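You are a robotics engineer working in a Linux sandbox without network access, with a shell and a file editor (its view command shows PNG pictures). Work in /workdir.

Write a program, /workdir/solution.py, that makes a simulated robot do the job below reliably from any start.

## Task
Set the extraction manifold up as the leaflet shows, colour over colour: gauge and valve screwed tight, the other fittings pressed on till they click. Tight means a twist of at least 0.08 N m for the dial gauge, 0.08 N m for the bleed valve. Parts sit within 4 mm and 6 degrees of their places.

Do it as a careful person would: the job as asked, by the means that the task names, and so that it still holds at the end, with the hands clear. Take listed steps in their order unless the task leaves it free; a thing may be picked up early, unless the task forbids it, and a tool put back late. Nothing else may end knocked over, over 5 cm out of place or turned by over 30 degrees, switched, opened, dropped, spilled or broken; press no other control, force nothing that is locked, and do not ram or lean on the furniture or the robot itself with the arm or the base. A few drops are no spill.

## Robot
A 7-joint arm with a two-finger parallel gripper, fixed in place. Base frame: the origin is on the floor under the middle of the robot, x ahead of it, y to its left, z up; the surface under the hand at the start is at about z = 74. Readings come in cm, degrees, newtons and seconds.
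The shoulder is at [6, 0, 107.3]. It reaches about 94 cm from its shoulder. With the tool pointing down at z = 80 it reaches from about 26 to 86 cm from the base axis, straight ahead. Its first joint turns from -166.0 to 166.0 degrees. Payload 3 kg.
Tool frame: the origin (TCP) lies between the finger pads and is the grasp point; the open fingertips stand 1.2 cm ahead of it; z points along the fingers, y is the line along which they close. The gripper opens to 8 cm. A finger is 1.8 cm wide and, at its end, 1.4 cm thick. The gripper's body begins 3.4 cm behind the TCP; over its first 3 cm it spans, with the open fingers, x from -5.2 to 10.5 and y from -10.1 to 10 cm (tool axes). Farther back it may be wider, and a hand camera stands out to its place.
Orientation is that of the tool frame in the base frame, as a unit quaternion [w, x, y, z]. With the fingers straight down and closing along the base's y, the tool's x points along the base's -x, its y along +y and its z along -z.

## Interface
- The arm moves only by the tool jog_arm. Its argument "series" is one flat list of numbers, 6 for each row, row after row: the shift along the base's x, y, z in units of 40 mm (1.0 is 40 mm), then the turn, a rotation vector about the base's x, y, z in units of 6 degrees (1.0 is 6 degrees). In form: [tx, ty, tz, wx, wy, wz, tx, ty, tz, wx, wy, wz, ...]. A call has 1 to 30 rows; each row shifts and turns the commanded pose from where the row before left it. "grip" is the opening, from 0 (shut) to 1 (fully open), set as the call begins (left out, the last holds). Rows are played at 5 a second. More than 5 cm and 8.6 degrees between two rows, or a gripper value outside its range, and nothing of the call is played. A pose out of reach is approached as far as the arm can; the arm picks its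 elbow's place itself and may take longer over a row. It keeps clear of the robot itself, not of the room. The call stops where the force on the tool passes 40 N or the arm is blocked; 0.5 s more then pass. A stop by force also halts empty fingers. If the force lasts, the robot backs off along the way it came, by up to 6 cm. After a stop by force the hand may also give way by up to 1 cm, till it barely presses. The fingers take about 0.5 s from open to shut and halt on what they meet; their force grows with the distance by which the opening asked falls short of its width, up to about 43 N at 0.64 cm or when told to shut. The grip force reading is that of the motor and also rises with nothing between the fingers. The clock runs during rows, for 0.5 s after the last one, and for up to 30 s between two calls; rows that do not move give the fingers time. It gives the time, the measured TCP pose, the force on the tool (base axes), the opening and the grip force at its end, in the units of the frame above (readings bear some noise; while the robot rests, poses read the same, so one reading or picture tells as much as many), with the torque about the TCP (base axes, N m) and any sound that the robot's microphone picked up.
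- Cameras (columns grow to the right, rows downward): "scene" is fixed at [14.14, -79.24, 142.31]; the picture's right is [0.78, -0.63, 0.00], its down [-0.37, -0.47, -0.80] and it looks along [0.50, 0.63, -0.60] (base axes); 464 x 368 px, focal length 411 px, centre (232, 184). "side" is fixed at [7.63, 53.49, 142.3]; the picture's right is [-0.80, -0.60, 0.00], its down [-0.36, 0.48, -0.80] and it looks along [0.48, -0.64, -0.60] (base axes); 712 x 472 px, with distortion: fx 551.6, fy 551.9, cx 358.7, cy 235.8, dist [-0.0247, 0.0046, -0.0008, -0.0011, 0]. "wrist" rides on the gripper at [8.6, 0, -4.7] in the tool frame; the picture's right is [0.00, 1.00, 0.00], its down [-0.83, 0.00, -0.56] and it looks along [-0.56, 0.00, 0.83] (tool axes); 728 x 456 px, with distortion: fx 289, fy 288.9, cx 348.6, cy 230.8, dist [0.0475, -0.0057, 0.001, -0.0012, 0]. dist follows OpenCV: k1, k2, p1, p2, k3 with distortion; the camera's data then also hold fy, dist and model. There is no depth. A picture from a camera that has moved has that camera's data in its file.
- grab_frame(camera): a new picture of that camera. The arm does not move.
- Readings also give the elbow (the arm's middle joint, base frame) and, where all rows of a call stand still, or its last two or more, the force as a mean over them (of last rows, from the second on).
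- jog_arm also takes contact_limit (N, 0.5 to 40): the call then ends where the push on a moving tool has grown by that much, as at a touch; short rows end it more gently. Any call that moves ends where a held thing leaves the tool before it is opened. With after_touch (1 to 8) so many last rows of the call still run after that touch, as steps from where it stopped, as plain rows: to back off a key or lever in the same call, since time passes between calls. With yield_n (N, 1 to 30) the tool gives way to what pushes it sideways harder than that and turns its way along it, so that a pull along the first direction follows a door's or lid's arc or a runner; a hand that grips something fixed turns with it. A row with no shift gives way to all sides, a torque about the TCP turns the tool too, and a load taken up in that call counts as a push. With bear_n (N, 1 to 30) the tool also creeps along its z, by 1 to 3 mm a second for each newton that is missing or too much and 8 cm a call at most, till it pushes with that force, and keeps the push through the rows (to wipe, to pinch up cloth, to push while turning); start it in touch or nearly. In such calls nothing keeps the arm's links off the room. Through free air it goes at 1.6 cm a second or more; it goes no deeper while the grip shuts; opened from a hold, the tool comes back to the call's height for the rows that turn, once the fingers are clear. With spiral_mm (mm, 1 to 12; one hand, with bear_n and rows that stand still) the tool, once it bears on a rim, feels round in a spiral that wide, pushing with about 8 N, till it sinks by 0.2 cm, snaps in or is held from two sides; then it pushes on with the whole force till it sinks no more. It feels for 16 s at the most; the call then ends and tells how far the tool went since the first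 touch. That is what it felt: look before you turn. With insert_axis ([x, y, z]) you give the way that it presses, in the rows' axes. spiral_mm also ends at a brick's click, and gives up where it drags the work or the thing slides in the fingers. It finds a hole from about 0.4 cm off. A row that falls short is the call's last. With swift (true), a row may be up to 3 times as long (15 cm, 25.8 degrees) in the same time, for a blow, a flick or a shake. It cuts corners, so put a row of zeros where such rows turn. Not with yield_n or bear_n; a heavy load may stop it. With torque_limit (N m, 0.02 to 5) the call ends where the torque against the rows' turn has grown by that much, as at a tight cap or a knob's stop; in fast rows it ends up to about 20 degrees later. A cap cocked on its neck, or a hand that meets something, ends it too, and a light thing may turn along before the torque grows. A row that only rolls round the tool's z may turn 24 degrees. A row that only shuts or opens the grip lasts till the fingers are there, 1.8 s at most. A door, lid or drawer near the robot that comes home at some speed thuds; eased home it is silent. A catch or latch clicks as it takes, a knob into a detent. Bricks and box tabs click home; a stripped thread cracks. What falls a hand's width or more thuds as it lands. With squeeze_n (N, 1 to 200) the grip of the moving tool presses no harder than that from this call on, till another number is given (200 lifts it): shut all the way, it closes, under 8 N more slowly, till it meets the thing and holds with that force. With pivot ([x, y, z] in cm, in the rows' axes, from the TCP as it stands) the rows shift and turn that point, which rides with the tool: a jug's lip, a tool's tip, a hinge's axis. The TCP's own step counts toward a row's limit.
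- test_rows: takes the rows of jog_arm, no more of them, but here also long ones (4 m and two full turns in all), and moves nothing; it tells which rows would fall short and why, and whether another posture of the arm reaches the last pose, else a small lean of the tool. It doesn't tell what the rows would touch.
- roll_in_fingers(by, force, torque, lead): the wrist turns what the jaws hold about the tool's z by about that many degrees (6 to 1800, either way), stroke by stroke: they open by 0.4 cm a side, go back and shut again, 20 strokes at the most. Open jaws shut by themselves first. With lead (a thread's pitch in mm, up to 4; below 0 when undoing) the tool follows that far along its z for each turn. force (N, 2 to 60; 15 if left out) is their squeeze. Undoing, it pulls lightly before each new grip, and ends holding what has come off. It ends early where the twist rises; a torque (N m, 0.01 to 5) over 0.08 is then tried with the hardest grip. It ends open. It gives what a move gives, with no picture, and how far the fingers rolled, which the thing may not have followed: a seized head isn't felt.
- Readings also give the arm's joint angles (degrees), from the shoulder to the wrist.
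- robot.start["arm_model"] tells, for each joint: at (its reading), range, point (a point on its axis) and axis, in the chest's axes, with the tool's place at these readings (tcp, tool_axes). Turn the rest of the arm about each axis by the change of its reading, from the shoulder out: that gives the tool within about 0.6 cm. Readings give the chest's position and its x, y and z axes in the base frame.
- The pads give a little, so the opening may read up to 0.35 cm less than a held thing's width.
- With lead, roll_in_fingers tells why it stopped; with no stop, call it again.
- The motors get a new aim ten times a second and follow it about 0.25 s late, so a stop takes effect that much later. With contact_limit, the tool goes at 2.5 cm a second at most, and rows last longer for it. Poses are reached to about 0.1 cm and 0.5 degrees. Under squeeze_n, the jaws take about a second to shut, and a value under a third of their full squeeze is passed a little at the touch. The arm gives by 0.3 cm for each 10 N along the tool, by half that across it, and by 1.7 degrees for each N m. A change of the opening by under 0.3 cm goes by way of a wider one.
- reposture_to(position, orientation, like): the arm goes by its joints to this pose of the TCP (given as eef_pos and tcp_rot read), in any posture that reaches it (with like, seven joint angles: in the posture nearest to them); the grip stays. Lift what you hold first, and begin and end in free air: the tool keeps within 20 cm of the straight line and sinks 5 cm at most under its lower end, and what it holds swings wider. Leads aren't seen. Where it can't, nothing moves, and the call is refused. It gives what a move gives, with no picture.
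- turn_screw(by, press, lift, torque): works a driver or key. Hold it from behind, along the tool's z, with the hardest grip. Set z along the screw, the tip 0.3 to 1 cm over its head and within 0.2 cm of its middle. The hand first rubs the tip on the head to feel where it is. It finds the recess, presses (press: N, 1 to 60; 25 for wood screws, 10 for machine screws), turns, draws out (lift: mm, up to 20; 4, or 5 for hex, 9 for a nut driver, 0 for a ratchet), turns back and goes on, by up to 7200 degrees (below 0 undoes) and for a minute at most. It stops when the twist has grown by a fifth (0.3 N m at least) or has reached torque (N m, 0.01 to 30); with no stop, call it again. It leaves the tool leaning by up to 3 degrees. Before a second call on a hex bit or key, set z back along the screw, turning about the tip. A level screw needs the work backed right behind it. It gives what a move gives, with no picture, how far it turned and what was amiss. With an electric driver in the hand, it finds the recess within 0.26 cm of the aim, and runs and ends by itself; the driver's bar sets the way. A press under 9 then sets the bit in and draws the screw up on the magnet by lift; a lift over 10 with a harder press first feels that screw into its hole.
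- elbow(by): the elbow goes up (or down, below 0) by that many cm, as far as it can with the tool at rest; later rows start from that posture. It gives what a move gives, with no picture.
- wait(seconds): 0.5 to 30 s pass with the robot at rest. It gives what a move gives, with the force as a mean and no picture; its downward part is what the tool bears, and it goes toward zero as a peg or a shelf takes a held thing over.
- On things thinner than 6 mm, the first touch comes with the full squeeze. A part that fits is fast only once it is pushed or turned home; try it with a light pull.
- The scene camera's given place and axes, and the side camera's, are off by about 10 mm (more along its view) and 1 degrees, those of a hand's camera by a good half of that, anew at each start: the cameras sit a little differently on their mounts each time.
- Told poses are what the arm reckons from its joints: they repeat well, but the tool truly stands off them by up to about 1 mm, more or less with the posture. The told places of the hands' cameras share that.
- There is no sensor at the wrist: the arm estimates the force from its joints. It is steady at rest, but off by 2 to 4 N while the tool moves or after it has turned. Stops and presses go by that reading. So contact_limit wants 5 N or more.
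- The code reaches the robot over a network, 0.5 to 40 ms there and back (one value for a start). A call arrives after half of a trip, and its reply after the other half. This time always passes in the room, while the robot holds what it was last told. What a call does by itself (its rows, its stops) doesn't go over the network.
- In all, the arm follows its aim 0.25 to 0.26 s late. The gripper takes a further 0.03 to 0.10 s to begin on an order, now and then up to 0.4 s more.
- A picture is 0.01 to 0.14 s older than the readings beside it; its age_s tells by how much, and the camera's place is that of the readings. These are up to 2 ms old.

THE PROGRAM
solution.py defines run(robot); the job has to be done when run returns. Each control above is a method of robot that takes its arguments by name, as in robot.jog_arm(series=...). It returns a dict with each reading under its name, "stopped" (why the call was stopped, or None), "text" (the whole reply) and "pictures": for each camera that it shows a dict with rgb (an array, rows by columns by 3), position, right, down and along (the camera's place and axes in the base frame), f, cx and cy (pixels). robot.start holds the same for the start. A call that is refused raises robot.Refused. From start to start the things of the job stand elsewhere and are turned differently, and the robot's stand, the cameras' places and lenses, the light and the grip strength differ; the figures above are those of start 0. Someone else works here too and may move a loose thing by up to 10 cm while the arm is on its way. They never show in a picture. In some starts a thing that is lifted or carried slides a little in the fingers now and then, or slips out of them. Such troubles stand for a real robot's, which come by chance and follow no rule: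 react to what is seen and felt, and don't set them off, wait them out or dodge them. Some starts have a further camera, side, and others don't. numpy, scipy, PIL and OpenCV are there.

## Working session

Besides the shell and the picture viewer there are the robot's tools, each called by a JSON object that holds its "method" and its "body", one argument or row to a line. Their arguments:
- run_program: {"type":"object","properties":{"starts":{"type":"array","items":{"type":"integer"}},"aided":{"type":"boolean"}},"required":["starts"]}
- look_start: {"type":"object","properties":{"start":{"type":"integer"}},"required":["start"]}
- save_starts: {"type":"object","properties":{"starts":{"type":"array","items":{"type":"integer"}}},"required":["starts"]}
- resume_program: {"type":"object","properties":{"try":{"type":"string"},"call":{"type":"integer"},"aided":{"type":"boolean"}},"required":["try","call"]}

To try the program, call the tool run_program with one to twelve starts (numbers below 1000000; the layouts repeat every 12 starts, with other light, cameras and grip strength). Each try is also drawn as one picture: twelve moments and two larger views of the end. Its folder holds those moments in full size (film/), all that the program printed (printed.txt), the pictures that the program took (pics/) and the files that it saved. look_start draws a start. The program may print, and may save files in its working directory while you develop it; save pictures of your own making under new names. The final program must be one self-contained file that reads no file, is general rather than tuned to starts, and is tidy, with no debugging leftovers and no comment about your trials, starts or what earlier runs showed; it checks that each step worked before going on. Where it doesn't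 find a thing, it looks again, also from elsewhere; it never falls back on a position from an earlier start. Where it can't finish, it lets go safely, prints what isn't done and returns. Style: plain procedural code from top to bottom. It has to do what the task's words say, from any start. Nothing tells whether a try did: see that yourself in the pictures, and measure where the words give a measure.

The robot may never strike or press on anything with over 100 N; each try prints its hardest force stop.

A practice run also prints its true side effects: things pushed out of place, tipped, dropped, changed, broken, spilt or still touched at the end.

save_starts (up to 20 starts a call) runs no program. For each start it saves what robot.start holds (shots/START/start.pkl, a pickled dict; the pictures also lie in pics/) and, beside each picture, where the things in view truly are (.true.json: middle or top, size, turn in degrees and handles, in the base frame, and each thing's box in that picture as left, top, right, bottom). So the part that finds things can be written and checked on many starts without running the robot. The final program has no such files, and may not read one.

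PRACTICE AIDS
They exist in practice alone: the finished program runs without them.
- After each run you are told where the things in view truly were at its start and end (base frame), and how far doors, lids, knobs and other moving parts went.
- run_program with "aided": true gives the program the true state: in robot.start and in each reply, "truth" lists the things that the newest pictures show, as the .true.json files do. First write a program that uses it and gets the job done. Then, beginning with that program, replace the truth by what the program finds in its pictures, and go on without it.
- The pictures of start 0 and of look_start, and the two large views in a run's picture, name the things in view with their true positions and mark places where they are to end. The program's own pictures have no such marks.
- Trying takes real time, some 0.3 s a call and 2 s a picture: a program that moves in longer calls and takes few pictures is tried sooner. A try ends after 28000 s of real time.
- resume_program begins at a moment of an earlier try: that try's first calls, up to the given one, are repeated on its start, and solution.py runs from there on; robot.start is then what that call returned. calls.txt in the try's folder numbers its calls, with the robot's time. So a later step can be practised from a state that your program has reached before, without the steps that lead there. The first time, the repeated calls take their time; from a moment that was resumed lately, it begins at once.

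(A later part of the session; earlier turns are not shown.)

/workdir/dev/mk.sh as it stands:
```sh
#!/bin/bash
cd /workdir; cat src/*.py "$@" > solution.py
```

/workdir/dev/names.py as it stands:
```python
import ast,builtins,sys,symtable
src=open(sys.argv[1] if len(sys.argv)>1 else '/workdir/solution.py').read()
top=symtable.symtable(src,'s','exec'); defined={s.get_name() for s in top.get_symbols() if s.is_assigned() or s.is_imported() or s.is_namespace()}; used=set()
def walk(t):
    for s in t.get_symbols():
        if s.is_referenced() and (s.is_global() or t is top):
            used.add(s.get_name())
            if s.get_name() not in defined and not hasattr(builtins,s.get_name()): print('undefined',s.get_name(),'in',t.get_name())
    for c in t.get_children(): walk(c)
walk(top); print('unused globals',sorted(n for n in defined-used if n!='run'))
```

```bash
cd /workdir; cat src/d_fit.py src/e_search.py
```

```text
# ---------------------------------------------------------------- fitting outlines to pictures

def make_thing(name, solids, where=None, slack=None):
    """slack: how far the pose may differ from where it is expected (three shifts, three turns).
    base: the thing that it rests on or in, if it is not loose. near: the spot above which it left the fingers.
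    astray: whether a part is neither where it was laid out nor fast in its place."""
    solids = np.array(solids, float)
    return Record(name=name, solids=solids, pose=where, slack=slack, base=None, near=None, astray=False,
                  lean=np.eye(4), big=solids[:, 5].max() > 5)


def slack_about(m, slack):
    """Slack that is given in another frame, as rows of motions of a thing whose pose in that frame is m."""
    motions = np.diag(np.array(slack, float))
    shifts = motions[:, :3] + np.cross(np.radians(motions[:, 3:]), m[:3, 3])
    return np.c_[shifts @ m[:3, :3], motions[:, 3:] @ m[:3, :3]]


def corners_of(thing):
    """The eight corners of the box round each solid, in the base frame."""
    return apply(thing.pose, [[(x + i * hx, y + j * hy, z) for i, j in CORNERS for z in (z0, z1)]
                              for _, x, y, z0, z1, hx, hy, _, _ in thing.solids])


def fingers_in(view):
    half = view.opening / 2
    solids = []
    for side in (-1, 1):
        solids += [box(0, side * (half + 0.7), -1.2, 1.35, 2.1, 1.6, "vague", 0),
                   box(0, side * (half + 1.3), -2.4, -0.4, 2.3, 2.3, "vague", 0),
                   box(0, side * (half + 1.7), -4.5, -2.4, 2.5, 2.6, "vague", 0)]
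    return make_thing("fingers", solids, tool_of(view))


def cast(things, eye, rays):
    """For each ray the distance, the paint and the upward facing of the first solid that it meets."""
    best = np.full(len(rays), np.inf)
    paint, top = np.zeros(len(rays), int), np.ones(len(rays), bool)
    for thing in things:
        s = thing.solids[thing.solids[:, 7] != PAINTS.index("glass")]
        o = apply(inverse(thing.pose), eye)
        d = rays @ thing.pose[:3, :3] + 1e-12
        dx, dy, dz = d[:, :1], d[:, 1:2], d[:, 2:]
        ox, oy = o[0] - s[:, 1], o[1] - s[:, 2]
        z0, z1 = (s[:, 3] - o[2]) / dz, (s[:, 4] - o[2]) / dz
        x0, x1, y0, y1 = (-s[:, 5] - ox) / dx, (s[:, 5] - ox) / dx, (-s[:, 6] - oy) / dy, (s[:, 6] - oy) / dy
        a, b = dx * dx + dy * dy, dx * ox + dy * oy
        square = b * b - a * (ox * ox + oy * oy - s[:, 5] ** 2)
        root = np.sqrt(np.maximum(square, 0))
        is_rod = s[:, 0] == 1
        enter = np.where(is_rod, (-b - root) / a, np.maximum(np.minimum(x0, x1), np.minimum(y0, y1)))
        leave = np.where(is_rod, (-b + root) / a, np.minimum(np.maximum(x0, x1), np.maximum(y0, y1)))
        near = np.maximum(enter, np.minimum(z0, z1))
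        near[(near >= np.minimum(leave, np.maximum(z0, z1))) | (near < 0)] = np.inf
        first = near.argmin(1)
        rows = np.arange(len(rays))
        closer = near[rows, first] < best
        best[closer] = near[rows, first][closer]
        paint[closer] = s[first, 7][closer]
        top[closer] = (near[rows, first] > enter[rows, first])[closer]
    return best, paint, top


def outline(solids, eye, spacing):
    """Points and directions along the edges of the solids, with each point's solid."""
    points, directions, owners = [], [], []

    def line(a, b, owner):
        n = int(np.clip(np.linalg.norm(b - a) / spacing, 0, 30))
        points.append(a + np.outer((np.arange(n) + 0.5) / max(n, 1), b - a))
        directions.append(np.tile((b - a) / np.linalg.norm(b - a), (n, 1)))
        owners.append(np.full(n, owner))

    for i, (is_rod, x, y, z0, z1, hx, hy, _, fit) in enumerate(solids):
        if not fit:
            continue
        levels = (z0, z1) if z1 - z0 > 0.05 else (z1,)
        if is_rod:
            n = int(np.clip(2 * np.pi * hx / spacing, 12, 48))
            c, s = np.cos(np.arange(n) * 2 * np.pi / n), np.sin(np.arange(n) * 2 * np.pi / n)
            for z in levels:
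                points.append(np.c_[x + hx * c, y + hx * s, np.full(n, z)])
                directions.append(np.c_[-s, c, np.zeros(n)])
                owners.append(np.full(n, i))
            away = np.hypot(eye[0] - x, eye[1] - y)
            angles = np.arctan2(eye[1] - y, eye[0] - x) + np.array([-1, 1]) * np.arccos(min(1, hx / (away + 1e-9)))
            uprights = np.c_[x + hx * np.cos(angles), y + hx * np.sin(angles)]
        else:
            uprights = np.array(CORNERS) * (hx, hy) + (x, y)
            for z in levels:
                for k in range(4):
                    line(np.r_[uprights[k - 1], z], np.r_[uprights[k], z], i)
        for corner in uprights:
            line(np.r_[corner, z0], np.r_[corner, z1], i)
    return np.vstack(points), np.vstack(directions), np.concatenate(owners)


def visible_edges(view, thing, scene):
    """The points of the thing's outline that the view shows, and the change of colour across each
    (zero for steel against grey, which may be the lighter or the darker)."""
    camera = camera_of(view)
    to_camera = inverse(camera) @ thing.pose
    eye = inverse(to_camera)[:3, 3]
    points, directions, owners = outline(thing.solids, eye, 4 * np.linalg.norm(eye) / view.focal[0])
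    seen = apply(to_camera, points)
    pixels = project(view, seen)
    size = np.array(view.image.shape[1::-1])
    keep = (seen[:, 2] > 3) & (pixels > 6).all(1) & (pixels < size - 7).all(1)
    points, directions, owners, seen = points[keep], directions[keep], owners[keep], seen[keep]
    distance = np.linalg.norm(seen, axis=1)
    rays = seen / distance[:, None]
    along = directions @ to_camera[:3, :3].T
    across = np.cross(rays, along)
    across /= np.linalg.norm(across, axis=1, keepdims=True) + 1e-9
    probes = np.vstack([rays + across * k / view.focal[0] for k in (-2.2, -0.3, 0.3, 2.2)])
    others = [other for other in scene if other is not thing and other.pose is not None]
    depth, paint, top = (a.reshape(4, -1) for a in cast(
        [thing, fingers_in(view)] + others, camera[:3, 3], probes @ camera[:3, :3].T))
    colour = RGB[paint] * np.where(top, 1.0, 0.8)[..., None]
    change = colour[2] - colour[1]
    shiny = (paint[1:3] == PAINTS.index("steel")).any(0) & (np.linalg.norm(change, axis=1) < 60)
    keep = (abs(np.minimum(depth[1], depth[2]) - distance) < 0.4) & (shiny | (np.linalg.norm(change, axis=1) > 12))
    change[shiny] = 0
    keep &= (paint[0] == paint[1]) & (paint[2] == paint[3]) & (paint != PAINTS.index("vague")).all(0)
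    keep &= (paint[1] != paint[2]) | (paint[1] == PAINTS.index("tray"))
    pixels = project(view, seen)
    tangent = project(view, seen + 0.01 * along) - pixels
    normal = np.c_[-tangent[:, 1], tangent[:, 0]] / (np.linalg.norm(tangent, axis=1, keepdims=True) + 1e-12)
    normal *= np.sign(((project(view, seen + 0.01 * across) - pixels) * normal).sum(1, keepdims=True))
    return Record(view=view, thing=thing, points=points[keep], normal=normal[keep], change=change[keep],
                  owners=owners[keep], found=pixels[keep])


def search_edges(edges, reach):
    """Looks across each edge point, up to reach pixels either way, for its change of colour."""
    view, normal = edges.view, edges.normal
    pixels = edges.found
    steps = np.arange(-reach - 1.5, reach + 1.6, 0.5)
    line = pixels[:, None] + steps[None, :, None] * normal[:, None]
    tangent = np.c_[normal[:, 1], -normal[:, 0]][:, None]
    profile = sum(sample(view.image, line + k * tangent) for k in (-1, 0, 1)) / 3
    slope = profile[:, 4:] - profile[:, :-4]
    contrast = np.linalg.norm(edges.change, axis=1)
    steepness = np.linalg.norm(slope, axis=2) + 1e-6
    match = np.maximum((slope * edges.change[:, None]).sum(2) / (contrast[:, None] + 1e-6), 0) ** 2 / steepness
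    match, contrast = np.where(contrast[:, None] > 0, match, steepness), np.where(contrast > 0, contrast, 20)
    offsets = steps[2:-2]
    peak = (match[:, 1:-1] >= match[:, :-2]) & (match[:, 1:-1] > match[:, 2:])
    merit = np.minimum(match[:, 1:-1], contrast[:, None]) * peak * np.exp(-0.5 * (offsets[1:-1] / reach) ** 2)
    k, rows = merit.argmax(1) + 1, np.arange(len(pixels))
    before, at, after = match[rows, k - 1], match[rows, k], match[rows, k + 1]
    shift = offsets[k] + 0.25 * np.clip((before - after) / (before - 2 * at + after - 1e-9), -1, 1)
    edges.found = pixels + shift[:, None] * normal
    edges.trust = (merit.max(1) > 0) * (at > 3 + 0.1 * contrast) * np.clip(at / 25, 0.2, 1)


def edge_errors(edges):
    """Pixels by which each edge point is off, and their change with the thing's and the camera's pose."""
    view = edges.view
    to_camera = inverse(camera_of(view)) @ edges.thing.pose
    seen = apply(to_camera, edges.points)
    error = ((project(view, seen) - edges.found) * edges.normal).sum(1)
    push = np.c_[edges.normal, -(edges.normal * seen[:, :2]).sum(1) / seen[:, 2]] * view.focal[0] / seen[:, 2:]
    own = push @ to_camera[:3, :3]
    return (error, np.c_[own, np.radians(np.cross(edges.points, own))],
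            -np.c_[push, np.radians(np.cross(seen, push))])


def fit(things, views, scene=(), reaches=(8, 5, 3, 2), calibrate=False):
    """Moves the things till their outlines lie on the pictures; with calibrate, the camera's mount too."""
    scene = list(things) + [other for other in scene if all(other is not thing for thing in things)]
    expected = [thing.pose for thing in things]
    slack = [thing.slack for thing in things]
    if calibrate:
        slack += [(2, 2, 2, 2, 2, 2)] + [(0.03, 0.03, 0.03, 0.05, 0.05, 0.05)] * len(views)
    motions = block_diag(*[np.diag(s) if np.ndim(s) == 1 else s for s in slack])
    prior = np.linalg.inv(motions.T @ motions)
    for reach in reaches:
        groups = [(i, j, visible_edges(view, thing, scene))
                  for i, thing in enumerate(things) for j, view in enumerate(views)]
        groups = [group for group in groups if len(group[2].points) > 3]
        for _, _, edges in groups:
            search_edges(edges, reach)
        for _ in range(4):
            state = [difference(a, thing.pose) for a, thing in zip(expected, things)]
            if calibrate:
                state += [difference(np.eye(4), m) for m in [rig.correction] + [view.offset for view in views]]
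            normal, pull = prior.copy(), -prior @ np.ravel(state)
            for i, j, edges in groups:
                error, by_thing, by_camera = edge_errors(edges)
                blocks = [i, len(things), len(things) + 1 + j] if calibrate else [i]
                columns = np.ravel([range(6 * b, 6 * b + 6) for b in blocks])
                slopes = np.hstack([by_thing, by_camera, by_camera][:len(blocks)])
                weight = edges.trust / (1 + (error / (0.3 * reach)) ** 2) ** 2
                normal[np.ix_(columns, columns)] += slopes.T @ (slopes * weight[:, None])
                pull[columns] -= slopes.T @ (weight * error)
            steps = [step_pose(six) for six in np.linalg.solve(normal, pull).reshape(-1, 6)]
            for thing, step in zip(things, steps):
                thing.pose = thing.pose @ step
            if calibrate:
                rig.correction = rig.correction @ steps[len(things)]
                for view, step in zip(views, steps[len(things) + 1:]):
                    view.offset = view.offset @ step
    return [edges for _, _, edges in groups]


def support_of(edges):
    """The share of the edge points that were found in place, in the direction where it is smallest."""
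    error, slopes, _ = edge_errors(edges)
    telling = slopes[:, :3] ** 2
    good = (abs(error) < 1.2) & (edges.trust > 0)
    spare = 0.05 * telling.sum() + 3 * telling.max()
    return min((telling[good].sum(0) + spare * good.mean()) / (telling.sum(0) + spare)) * min(1, good.sum() / 15)


# ---------------------------------------------------------------- searching a picture for a thing

CELL = 0.4


def ramp(values, low, high):
    return np.clip((values - low) / (high - low), 0, 1)


def likeness(view, paint):
    """For each pixel of the view, how much it looks like the paint (0 to 1)."""
    if paint == "colour":
        return np.max([likeness(view, colour) for colour in COLOURS], 0)
    if paint == "steel":
        slopes = [cv2.Sobel(view.image.mean(2), cv2.CV_32F, *order) / 8 for order in ((1, 0), (0, 1))]
        return ramp(cv2.GaussianBlur(np.minimum(np.hypot(*slopes), 6), (0, 0), 2.5), 0.8, 3)
    tone = np.log((view.image + 10) / (RGB[0] + 10)).astype(np.float32)
    light = tone.mean(2)
    hue = tone - light[..., None]
    strength = np.linalg.norm(hue, axis=2)
    if paint == "white":
        return ramp(light, 0.1, 0.45) * ramp(strength, 0.35, 0.2)
    if paint in ("black", "shade"):
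        return ramp(light, 0.1, -0.6) * ramp(strength, 0.35, 0.2)
    wanted = np.log((np.array(PAINT[paint]) + 10) / (RGB[0] + 10))
    wanted = (wanted - wanted.mean()).astype(np.float32)
    wanted /= np.linalg.norm(wanted)
    return ramp(strength, 0.1, 0.45) * ramp(hue @ wanted / (strength + 1e-6), 0.75, 0.92)


def spread(points, count):
    """So many of the points, as far from one another as may be."""
    chosen, distance = [], np.full(len(points), np.inf)
    for _ in range(count):
        chosen.append(points[distance.argmax()])
        distance = np.minimum(distance, np.linalg.norm(points - chosen[-1], axis=1))
    return np.array(chosen)


def marks_of(things):
    """For each telling paint of the things: points that have it, and points close by that have not."""
    eye = np.array([0.0, -25.0, 45.0])
    across, up = np.meshgrid(np.arange(-0.55, 0.55, 0.004), np.arange(0.3, 1.15, 0.004))
    rays = np.stack([across, up, -np.ones_like(up)], -1).reshape(-1, 3)
    rays /= np.linalg.norm(rays, axis=1, keepdims=True)
    depth, paints, _ = cast(things, eye, rays)
    marks, telling = [], sorted(set(PAINTS[k] for k in paints) - {"table", "tray", "grey", "steel", "vague"})
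    for paint in telling:
        has = paints == PAINTS.index(paint)
        within = distance_transform_edt(has.reshape(up.shape)).ravel()
        gap, nearest = distance_transform_edt(~has.reshape(up.shape), return_indices=True)
        points = eye + rays * depth.reshape(up.shape)[tuple(nearest)].reshape(-1, 1)
        groups = points[(within >= min(2, within.max())) & (within < 5)], points[abs(gap.ravel() - 3.5) < 1]
        marks.append([paint] + [spread(group, max(16, 80 // len(telling))) for group in groups])
    return marks


def uncovered(view, things, paints=set(PAINTS) - {"glass"}):
    """1 for the pixels that no solid of the things with one of these paints covers, else 0."""
    mask = np.ones(view.image.shape[:2], np.float32)
    for thing in things:
        for solid, corners in zip(thing.solids, corners_of(thing)):
            if PAINTS[int(solid[7])] in paints:
                cv2.fillConvexPoly(mask, cv2.convexHull(np.round(pixels_of(view, corners)).astype(np.int32)), 0)
    return mask


def search(view, marks, level, area, yaws, mask, most=3):
    """The flat poses at this level that suit the marks best, each with its score (1 at the most)."""
    rim = int(max(np.hypot(*outer[:, :2].T).max() for _, _, outer in marks) / CELL) + 4
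    xs, ys = (np.arange(low - rim * CELL, high + rim * CELL, CELL) for low, high in zip(*area))
    ground = np.stack(np.meshgrid(xs, ys, [0.0], indexing="ij"), -1)[:, :, 0]
    layers, pixels, terms = {}, {}, []
    for paint, inner, outer in marks:
        looks = likeness(view, paint) * mask
        for points, sign in ((inner, 1), (outer, -1)):
            for point in points:
                z = round(2 * point[2]) / 2
                if z not in pixels:
                    pixels[z] = pixels_of(view, ground + (0, 0, level + z))
                if (paint, z) not in layers:
                    layers[paint, z] = cv2.GaussianBlur(sample(looks, pixels[z]), (0, 0), 0.6)
                terms.append((point, layers[paint, z], np.float32(sign / len(points) / len(marks))))
    nx, ny = len(xs) - 2 * rim, len(ys) - 2 * rim
    best, best_yaw = np.full((nx, ny), -1.0), np.zeros((nx, ny))
    for yaw in yaws:
        shifts = np.round(apply(flat_pose(0, 0, 0, yaw), [term[0] for term in terms]) / CELL).astype(int) + rim
        score = sum(weight * layer[i:i + nx, j:j + ny] for (i, j, _), (_, layer, weight) in zip(shifts, terms))
        best_yaw[score > best] = yaw
        best = np.maximum(best, score)
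    found = []
    for _ in range(most):
        i, j = np.unravel_index(best.argmax(), best.shape)
        found.append((best[i, j], flat_pose(xs[rim + i], ys[rim + j], level, best_yaw[i, j])))
        best[max(i - 4, 0):i + 5, max(j - 4, 0):j + 5] = -1
    return found
```

```bash
cd /workdir; cat dev/log.py; cat dev/inject.py; cat dev/ev.py; cat dev/lib.py; cat dev/t39.py; cat dev/t37.py
```

```text
# ---- development logging
import time as _time, re as _re
np.set_printoptions(precision=2,suppress=True,linewidth=220)
_LOG=open('log.txt','w'); _S=Record(n=0,t=0,truth={},last={},w=8,held=None)
def L(*a): print(f'[{_S.n}|{_S.t:.0f}]',*a,file=_LOG,flush=True)
_NAMES={'manifold tank':'tank','collection rack':'rack','tank gasket':'gasket','manifold lid':'lid','dial gauge':'gauge','bleed valve':'valve','hose nipple':'nipple','port stopper':'stopper'}
class _Proxy:
    Refused=Exception
    def __init__(s,r): s.r=r; s.start=r.start; s.Refused=r.Refused
    def __getattr__(s,k):
        f=getattr(s.r,k)
        def g(**kw):
            r=f(**kw); _S.n+=1; _S.t=r.get('time',_S.t)
            tx=r.get('text','')
            heard=_re.findall(r'heard[^\n]*',tx)
            if r.get('stopped') or heard or k=='roll_in_fingers' or 'spiral_mm' in kw: L('  ',k,r.get('stopped'),heard,'F',r.get('contact_force'),'w',r.get('grip_width'),_re.findall(r'fingers rolled[^\n]*',tx))
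            if arm.held and abs(r.get('grip_width',arm.width)-_S.w)>0.06 and _S.held is arm.held: L(' * width',_S.w,'->',r.get('grip_width'))
            _S.w=r.get('grip_width',_S.w); _S.held=arm.held
            if 'truth' in r and k=='grab_frame':
                _S.truth={}
                for t in r['truth']:
                    n=_NAMES.get(t['name'],t['name'].replace(' banded','')); _S.truth.setdefault(n,[]).append(t)
                    if n!='stopper':
                        o=_S.last.get(n)
                        if o and not (arm.held and arm.held.name==n) and np.linalg.norm(np.subtract(o['centre'],t['centre']))>0.6: L('   TRUTH',n,o['centre'],o['yaw'],'->',t['centre'],t['yaw'],t['tilt'])
                        _S.last[n]=t
            return r
        return g
def _err(thing,where):
    ts=_S.truth.get(thing.name if 'stopper' not in thing.name else 'stopper')
    if not ts: return ''
    t=min(ts,key=lambda t:np.linalg.norm(np.subtract(t['centre'],where[:3,3])))
    c=apply(where,(0,-0.6 if 'stopcock' in thing.name else 0,t['size'][2]/2))
    return f"err {(c-t['centre'])@where[:3,:3]} yaw {wrap(yaw_of(where)-t['yaw']):.1f} tilt {tilt_of(where):.1f}/{t['tilt']}"
_fitted=fitted
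def fitted(thing,view,where,*a,**k):
    p,s=_fitted(thing,view,where,*a,**k)
    if not(thing.name in ('tray','stand') and s>0.6 and np.linalg.norm(difference(where,p)[:3])<0.3): L(f'   {sys._getframe(2).f_code.co_name[:10]} fit {thing.name} {s:.2f} d',difference(where,p),_err(thing,p))
    return p,s
import sys
def _true(name):
    ts=_S.truth.get(name if 'stopper' not in name else 'stopper',[])
    return [(t['centre'],t['yaw'],t['tilt']) for t in ts]
def _ax(m): return f"tilt {tilt_of(m):.0f} bear {np.degrees(np.arctan2(m[1,2],m[0,2])):.0f}"
def _wrap(name):
    f=globals()[name]
    def g(*a,**k):
        what=getattr(getattr(a[0],'part',a[0]),'name','') if a else ''
        if name in ('mount','search_bench','calibrated'): L(name,what)
        if name in ('find_stray','lay_down','set_in'): L(' *',name,what)
        if name=='check_hold': h0=arm.hold
        t0=_time.process_time()
        try: r=f(*a,**k)
        except Trouble as e:
            if not hasattr(e,'told'): L(' !',name,what,e); e.told=1
            raise
        if name=='pick':
            gr=a[1]; L(' *' if slanted(gr.pose) or not gr.firm else '  ','picked w',arm.width,'' if gr.firm else 'loose','heading',round(heading(arm.aim)),'slant',round(slant(gr.pose)),'lean',round(180-tilt_of(arm.aim)),'room',round(room_at(arm.source[1]@gr.pose,gr.width+a[0].play[0],a[0].part),2),np.round(best_spin(a[0],gr.pose,gr.width),2))
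        if name=='sink': L('  sink',round(r,2),'lateral',difference(a[1],arm.held.pose)[:2])
        if name in('hook_in','hook_over'): L('  hooked',difference(a[1],a[0].part.pose))
        if name=='calibrated': L('  ',r,difference(np.eye(4),rig.correction),world.level)
        if name=='inspected' and not r: L(' * inspected',a[1].round(0),r)
        if name=='likeliest': L(' * likeliest',apply(r[0],(0,0,a[0].solids[:,4].max()/2)).round(1),_ax(r[0]),'sup',round(r[1],2),'true',min(_true(what),key=lambda t:np.linalg.norm(t[0]-a[2][0]),default=''),'cpu',round(_time.process_time()-t0,1))
        if name=='check_hold' and arm.held and not close(h0,arm.hold,0.1,1.5): L(' * hold' if not a[0].big or not close(h0,arm.hold,0.4,4) else '   hold',difference(h0,arm.hold).round(1),_err(arm.held,arm.held.pose))
        if name=='in_place': L('   in_place' if r else ' * not in_place',_err(a[0].part,a[1]))
        return r
    globals()[name]=g
for _n in ('mount','attempt','hover_over','pick','bring','sink','search_bench','calibrated','in_place','hook_in','hook_over','find_stray','lay_down','set_in','inspected','likeliest','check_hold'): _wrap(_n)
_run=run
def run(robot):
    t0=_time.process_time(); _run(_Proxy(robot)); L('end cpu',_time.process_time()-t0)
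import pickle as _pk
_STATES=open('states.pkl','wb')
_look=look
def look():
    v=_look()
    _pk.dump((_S.n,dict(things={t.name:(t.pose,t.slot,t.base.name if t.base else None) for t in world.things},astray=[t.name for t in world.things if t.astray],held=arm.held.name if arm.held else None,hold=arm.hold,corr=rig.correction,gain=rig.gain,opening=arm.opening,level=world.level,truth=_S.truth)),_STATES); _STATES.flush()
    return v


# ---- development: deliberate drops in the middle of a move, and going on after a failed step
import random as _random
_DROP=Record(rng=None,at=None,count={},plan=lambda name,k,rng: rng.uniform(0.7,6) if k==0 and rng.random()<(0.4 if 'tube' in name else 0.25) else None)
_pick=pick
def pick(step,grasp):
    name=step.part.name
    if _DROP.rng is None: _DROP.rng=_random.Random(int(world.things[0].pose[0,3]*100000))
    k=_DROP.count.get(name,0); _DROP.count[name]=k+1
    _DROP.delay=_DROP.plan(name,k,_DROP.rng); _DROP.at=None
    return _pick(step,grasp)
class _Dropper:
    def __init__(s,r): s.r=r; s.start=r.start; s.Refused=r.Refused
    def __getattr__(s,k): return getattr(s.r,k)
    def jog_arm(s,series,**kw):
        if arm.held and getattr(_DROP,'delay',None) is not None and 'snap' not in arm.told:
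            if _DROP.at is None: _DROP.at=_S.t+_DROP.delay
            n=len(series)//6; k=int(max(0,(_DROP.at-_S.t)*5))
            if k<n:
                L(' * DROP',arm.held.name,round(_DROP.delay,1)); _DROP.delay=None
                if k: s.r.jog_arm(series=series[:6*k],**kw)
                s.r.jog_arm(series=(series[6*k:]+[0.0]*18)[:18],grip=min(1,(arm.opening+1.0)/8))
                r=dict(s.r.jog_arm(series=REST[0]*4,grip=0,squeeze_n=200)); r['stopped']='the held thing left the tool'
                return r
        return s.r.jog_arm(series=series,**kw)
def run(robot):
    t0=_time.process_time(); _run(_Dropper(_Proxy(robot))); L('end cpu',_time.process_time()-t0)
_attempt=attempt
def attempt(step):
    try: return _attempt(step)
    except Trouble as e:
        step.fails=getattr(step,'fails',0)+(3 if 'nowhere' in str(e) else 1)
        if step.fails>6: step.stuck=True
        raise
_mount=mount
_SKIPPED=[]
def mount(step):
    if 'cartridge' in step.part.name and step.part.name.split()[0]+' stopcock' in _SKIPPED: return
    try: _mount(step)
    except Trouble as e:
        if step.big: raise
        print('SKIP',step.part.name); L(' * SKIP',step.part.name); _SKIPPED.append(step.part.name)
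        withdraw(step)
        if arm.held: arm.held=None; set_fingers(8)
        step.part.base=step.part.pose=None; world.things=[t for t in world.things if t is not step.part]
import sys,re,numpy as np
L=open(f'/workdir/runs/{sys.argv[1]}/log.txt').read().splitlines(); W=int(sys.argv[2]) if len(sys.argv)>2 else 150
cur=None; sinks=0; out=[]
for l in L:
    m=re.match(r'\[(\d+)\|\d+\] mount (.*)',l)
    if m: cur=m[2]; sinks=0; continue
    show=' ! ' in l or 'thud' in l or 'pop' in l or 'crack' in l or 'left the tool' in l or '40 N' in l or ('search_bench' in l and cur) or ' * ' in l
    if 'TEXT' in l: show=False
    if ' sink ' in l: sinks+=1; show=sinks in(2,7)
    m=re.search(r'TRUTH (.*?) \[',l)
    if m and m[1]!=cur: show=True
    m=re.search(r'(check_hold|in_place|g|stays|still_ther) fit (.*?) (\d\.\d\d) d \[(.*?)\]',l)
    if m:
        d=np.array(m[4].split(),float); s=float(m[3])
        if m[1] in('g','check_hold','in_place') and m[2]==cur and s<0.3 and len(sys.argv)>4: show=True
        if m[1] in('stays','still_ther') and (s<0.45 or abs(d[:3]).max()>0.5): show=True
    m=re.search(r'room (-?[\d.]+)',l)
    if m and float(m[1])<-0.3: show=True
    if show: out.append(re.sub(r'\s+',' ',re.sub(r'jog_arm stopped in row \d*: the force on the tool changed.*tool got','touch',l.replace('np.float64','')))[:W]+f' <{cur}>')
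print('\n'.join(out[:int(sys.argv[3]) if len(sys.argv)>3 else 14])+(f'\n..{len(out)} lines' if len(out)>14 else ''))
import glob, pickle, json, sys
_src=''.join(open(f).read() for f in sorted(glob.glob('/workdir/src/*.py')))
exec(compile(_src,'solution','exec'),globals())
np.set_printoptions(precision=3,suppress=True,linewidth=220)
def overlay(view,groups,k=2,crop=True,pad=15):
    im=np.clip(view.image[...,::-1]*1.15,0,255).astype(np.uint8)
    im=cv2.resize(im,None,fx=k,fy=k,interpolation=cv2.INTER_CUBIC); allp=[]
    for e in groups:
        if e.view is not view: continue
        px=project(view,apply(inverse(camera_of(view))@e.thing.pose,e.points)); err=edge_errors(e)[0]; allp.append(px)
        for p,r,t in zip(px,err,e.trust):
            c=(255,0,255) if t==0 else (0,255,0) if abs(r)<0.6 else (0,255,255) if abs(r)<1.2 else (0,0,255)
            cv2.circle(im,tuple(np.round(((p+.5)*k-.5)*16).astype(int)),16,c,-1,cv2.LINE_AA,4)
    if crop and allp:
        a=np.vstack(allp); x0,y0=np.maximum((a.min(0)-pad)*k,0).astype(int); x1,y1=((a.max(0)+pad)*k).astype(int); im=im[y0:y1,x0:x1]
    return np.ascontiguousarray(im[::-1,::-1])
def sheet(ims,fn,width=1500,labels=None):
    rows=[[]]; w=0
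    for i,im in enumerate(ims):
        im=np.ascontiguousarray(im[:,:width])
        if labels: cv2.putText(im,str(labels[i]),(4,16),0,0.5,(0,255,255),1)
        if w+im.shape[1]>width: rows.append([]); w=0
        rows[-1].append(im); w+=im.shape[1]
    out=[]
    for r in rows:
        h=max(i.shape[0] for i in r); c=np.zeros((h,width,3),np.uint8); x=0
        for i in r: c[:i.shape[0],x:x+i.shape[1]]=i; x+=i.shape[1]
        out.append(c)
    cv2.imwrite(fn,np.vstack(out))
def refine_dims(groups,name_filter=None):
    """least-squares change of each solid's dims, for each model"""
    acc={}
    for e in groups:
        err,by,_=edge_errors(e); g=by[:,:3]; key=e.thing.name.split(':')[0]
        for i in np.unique(e.owners):
            m=e.owners==i; s=e.thing.solids[i]; P=e.points[m]; G=g[m]
            a=(P[:,0]-s[1])/s[5]; b=(P[:,1]-s[2])/s[6]; t=(P[:,2]-s[3])/(s[4]-s[3])
            if s[0]==1: J=np.c_[G[:,0],G[:,1],G[:,2]*(1-t),G[:,2]*t,(G[:,0]*a+G[:,1]*b)/2,0*a]
            else: J=np.c_[G[:,0],G[:,1],G[:,2]*(1-t),G[:,2]*t,G[:,0]*a/2,G[:,1]*b/2]
            acc.setdefault((key,i),[s,[],[],[]]); A=acc[(key,i)]; A[1].append(J); A[2].append(err[m]); A[3].append(e.trust[m])
    for (key,i),(s,J,r,t) in acc.items():
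        if name_filter and key not in name_filter: continue
        J=np.vstack(J); r=np.concatenate(r); t=np.concatenate(t); x=np.zeros(6)
        for it in range(10):
            w=t/(1+((r+J@x)/0.7)**2)**2; x=-np.linalg.solve(J.T@(J*w[:,None])+np.eye(6)*10,J.T@(w*r))
        cur=np.r_[s[1:5],2*s[5],2*s[6]]
        print(f'{key:10s}{i:3d} {PAINTS[int(s[7])]:7s} n={len(r):4d} ok={(t>0).mean():.2f}',(cur+x).round(2),' d',x.round(2),' rms',np.sqrt((w*(r+J@x)**2).sum()/(w.sum()+1e-9)).round(2))
def load_pic(fn):
    d=json.load(open(fn+'.json')); d['rgb']=cv2.imread(fn+'.png')[...,::-1]; return d
STEPS={}
def states(run):
    out={}; f=open(f'runs/{run}/states.pkl','rb')
    try:
        while 1: n,s=pickle.load(f); out[n]=s
    except EOFError: return out
def restore(run,n,S=None):
    S=S or states(run); s=S[n]; fn=sorted(glob.glob(f'runs/{run}/pics/*_wrist.png'),key=lambda f:int(f.split('/')[-1].split('_')[0]))[1+list(S).index(n)][:-4]; world.things=[]; steps=leaflet_steps(); STEPS.update({s.part.name:s for s in steps}); T={t.name:t for t in world.things}
    for k,(p,sl,b) in s['things'].items(): T[k].pose,T[k].slot,T[k].base=p,sl,T.get(b)
    for k in s.get('astray',()): T[k].astray=True
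    arm.held=T.get(s['held']); arm.hold=s['hold']; rig.correction=s['corr']; rig.gain=s['gain']; world.level=s['level']
    return make_view(load_pic(fn),s['opening']),T,s['truth']
def show_fit(thing,view,slack=None,k=3,where=None,**kw):
    trial=make_thing(thing.name,solids_of(thing),thing.pose if where is None else where,thing.slack if slack is None else slack)
    g=fit([trial],[view],others(thing,*contents(thing)),**kw)
    print(thing.name,round(support_of(g[0]),2) if g else None,difference(thing.pose,trial.pose))
    return overlay(view,g,k)
import sys,time; sys.path.insert(0,'dev')
from lib import *
def redo(run,name,ns,point,S=None):
    S=S or states(run); views=[]; A=[]; b=np.zeros(3); point=np.array(point,float)
    for n in ns:
        v,T,tr=restore(run,n,S); p=T[name]; p.pose=None; p.astray=True; views.append(v)
        ms=stray_marks(p,v,flat_pose(30,40,74)); m=min(ms,key=lambda m:np.linalg.norm(m-point)); print('  marks',np.round(ms,1).tolist())
        A.append(m)
    t0=time.time(); import lib; keep={}; _l=lib.likeliest
    def spy(*a): keep['r']=_l(*a); return keep['r']
    lib.likeliest=spy; identified(p,views,A); lib.likeliest=_l; w,s=keep['r']; t1=time.time()
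    print(name,apply(w,(0,0,p.solids[:,4].max()/2)).round(1),round(tilt_of(w)),round(np.degrees(np.arctan2(w[1,2],w[0,2]))),round(s,2),[(t['centre'],t['yaw'],t['tilt']) for t in tr.get('stopper' if 'stopper' in name else name,[])],round(t1-t0,1))
    p.pose=w; st=STEPS[name]; g=best_grasp(st); tool=rest_of(st)@g.pose
    print('  grasp firm',g.firm,'w',round(g.width,2),'slant',round(slant(g.pose)),'lean',round(180-tilt_of(tool)),'head',round(heading(tool)),'at',g.pose[:3,3].round(1),'merit',round(merit_of(st,g),2),round(time.time()-t1,1))
    return views,p
if __name__=='__main__':
    run='024_start12'; S=states(run); ks=list(S); prev=lambda n:(ks[ks.index(n)-1],n)
    for name,n,pt in (('gauge',219,(56,-35,77)),('valve',628,(64,-14,88)),('valve',649,(44,8,75)),('nipple',705,(59,-47,75)),('nipple',727,(44,8,75)),('left stopper',772,(39,-43,75)),('left stopper',794,(43,8,75)),('red stopcock',839,(44,-35,75))):
        redo(run,name,prev(n),pt,S)
import sys; sys.path.insert(0,'dev')
from lib import *
run=sys.argv[1]; S=states(run); print([n for n in S if any(abs(n-int(a))<6 for a in sys.argv[2:])])
ims=[]
for n in map(int,sys.argv[2:]):
    v,T,tr=restore(run,n,S); ims.append(cv2.resize(np.clip(v.image[::-1,::-1,::-1]*1.2,0,255).astype(np.uint8),None,fx=0.68,fy=0.68,interpolation=cv2.INTER_AREA))
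sheet(ims,'o.png',labels=sys.argv[2:])
```

```bash
cd /workdir; dev/mk.sh dev/log.py; python3 dev/names.py; rm -rf src_v4; cp -r src src_v4
```

```text
unused globals []
```

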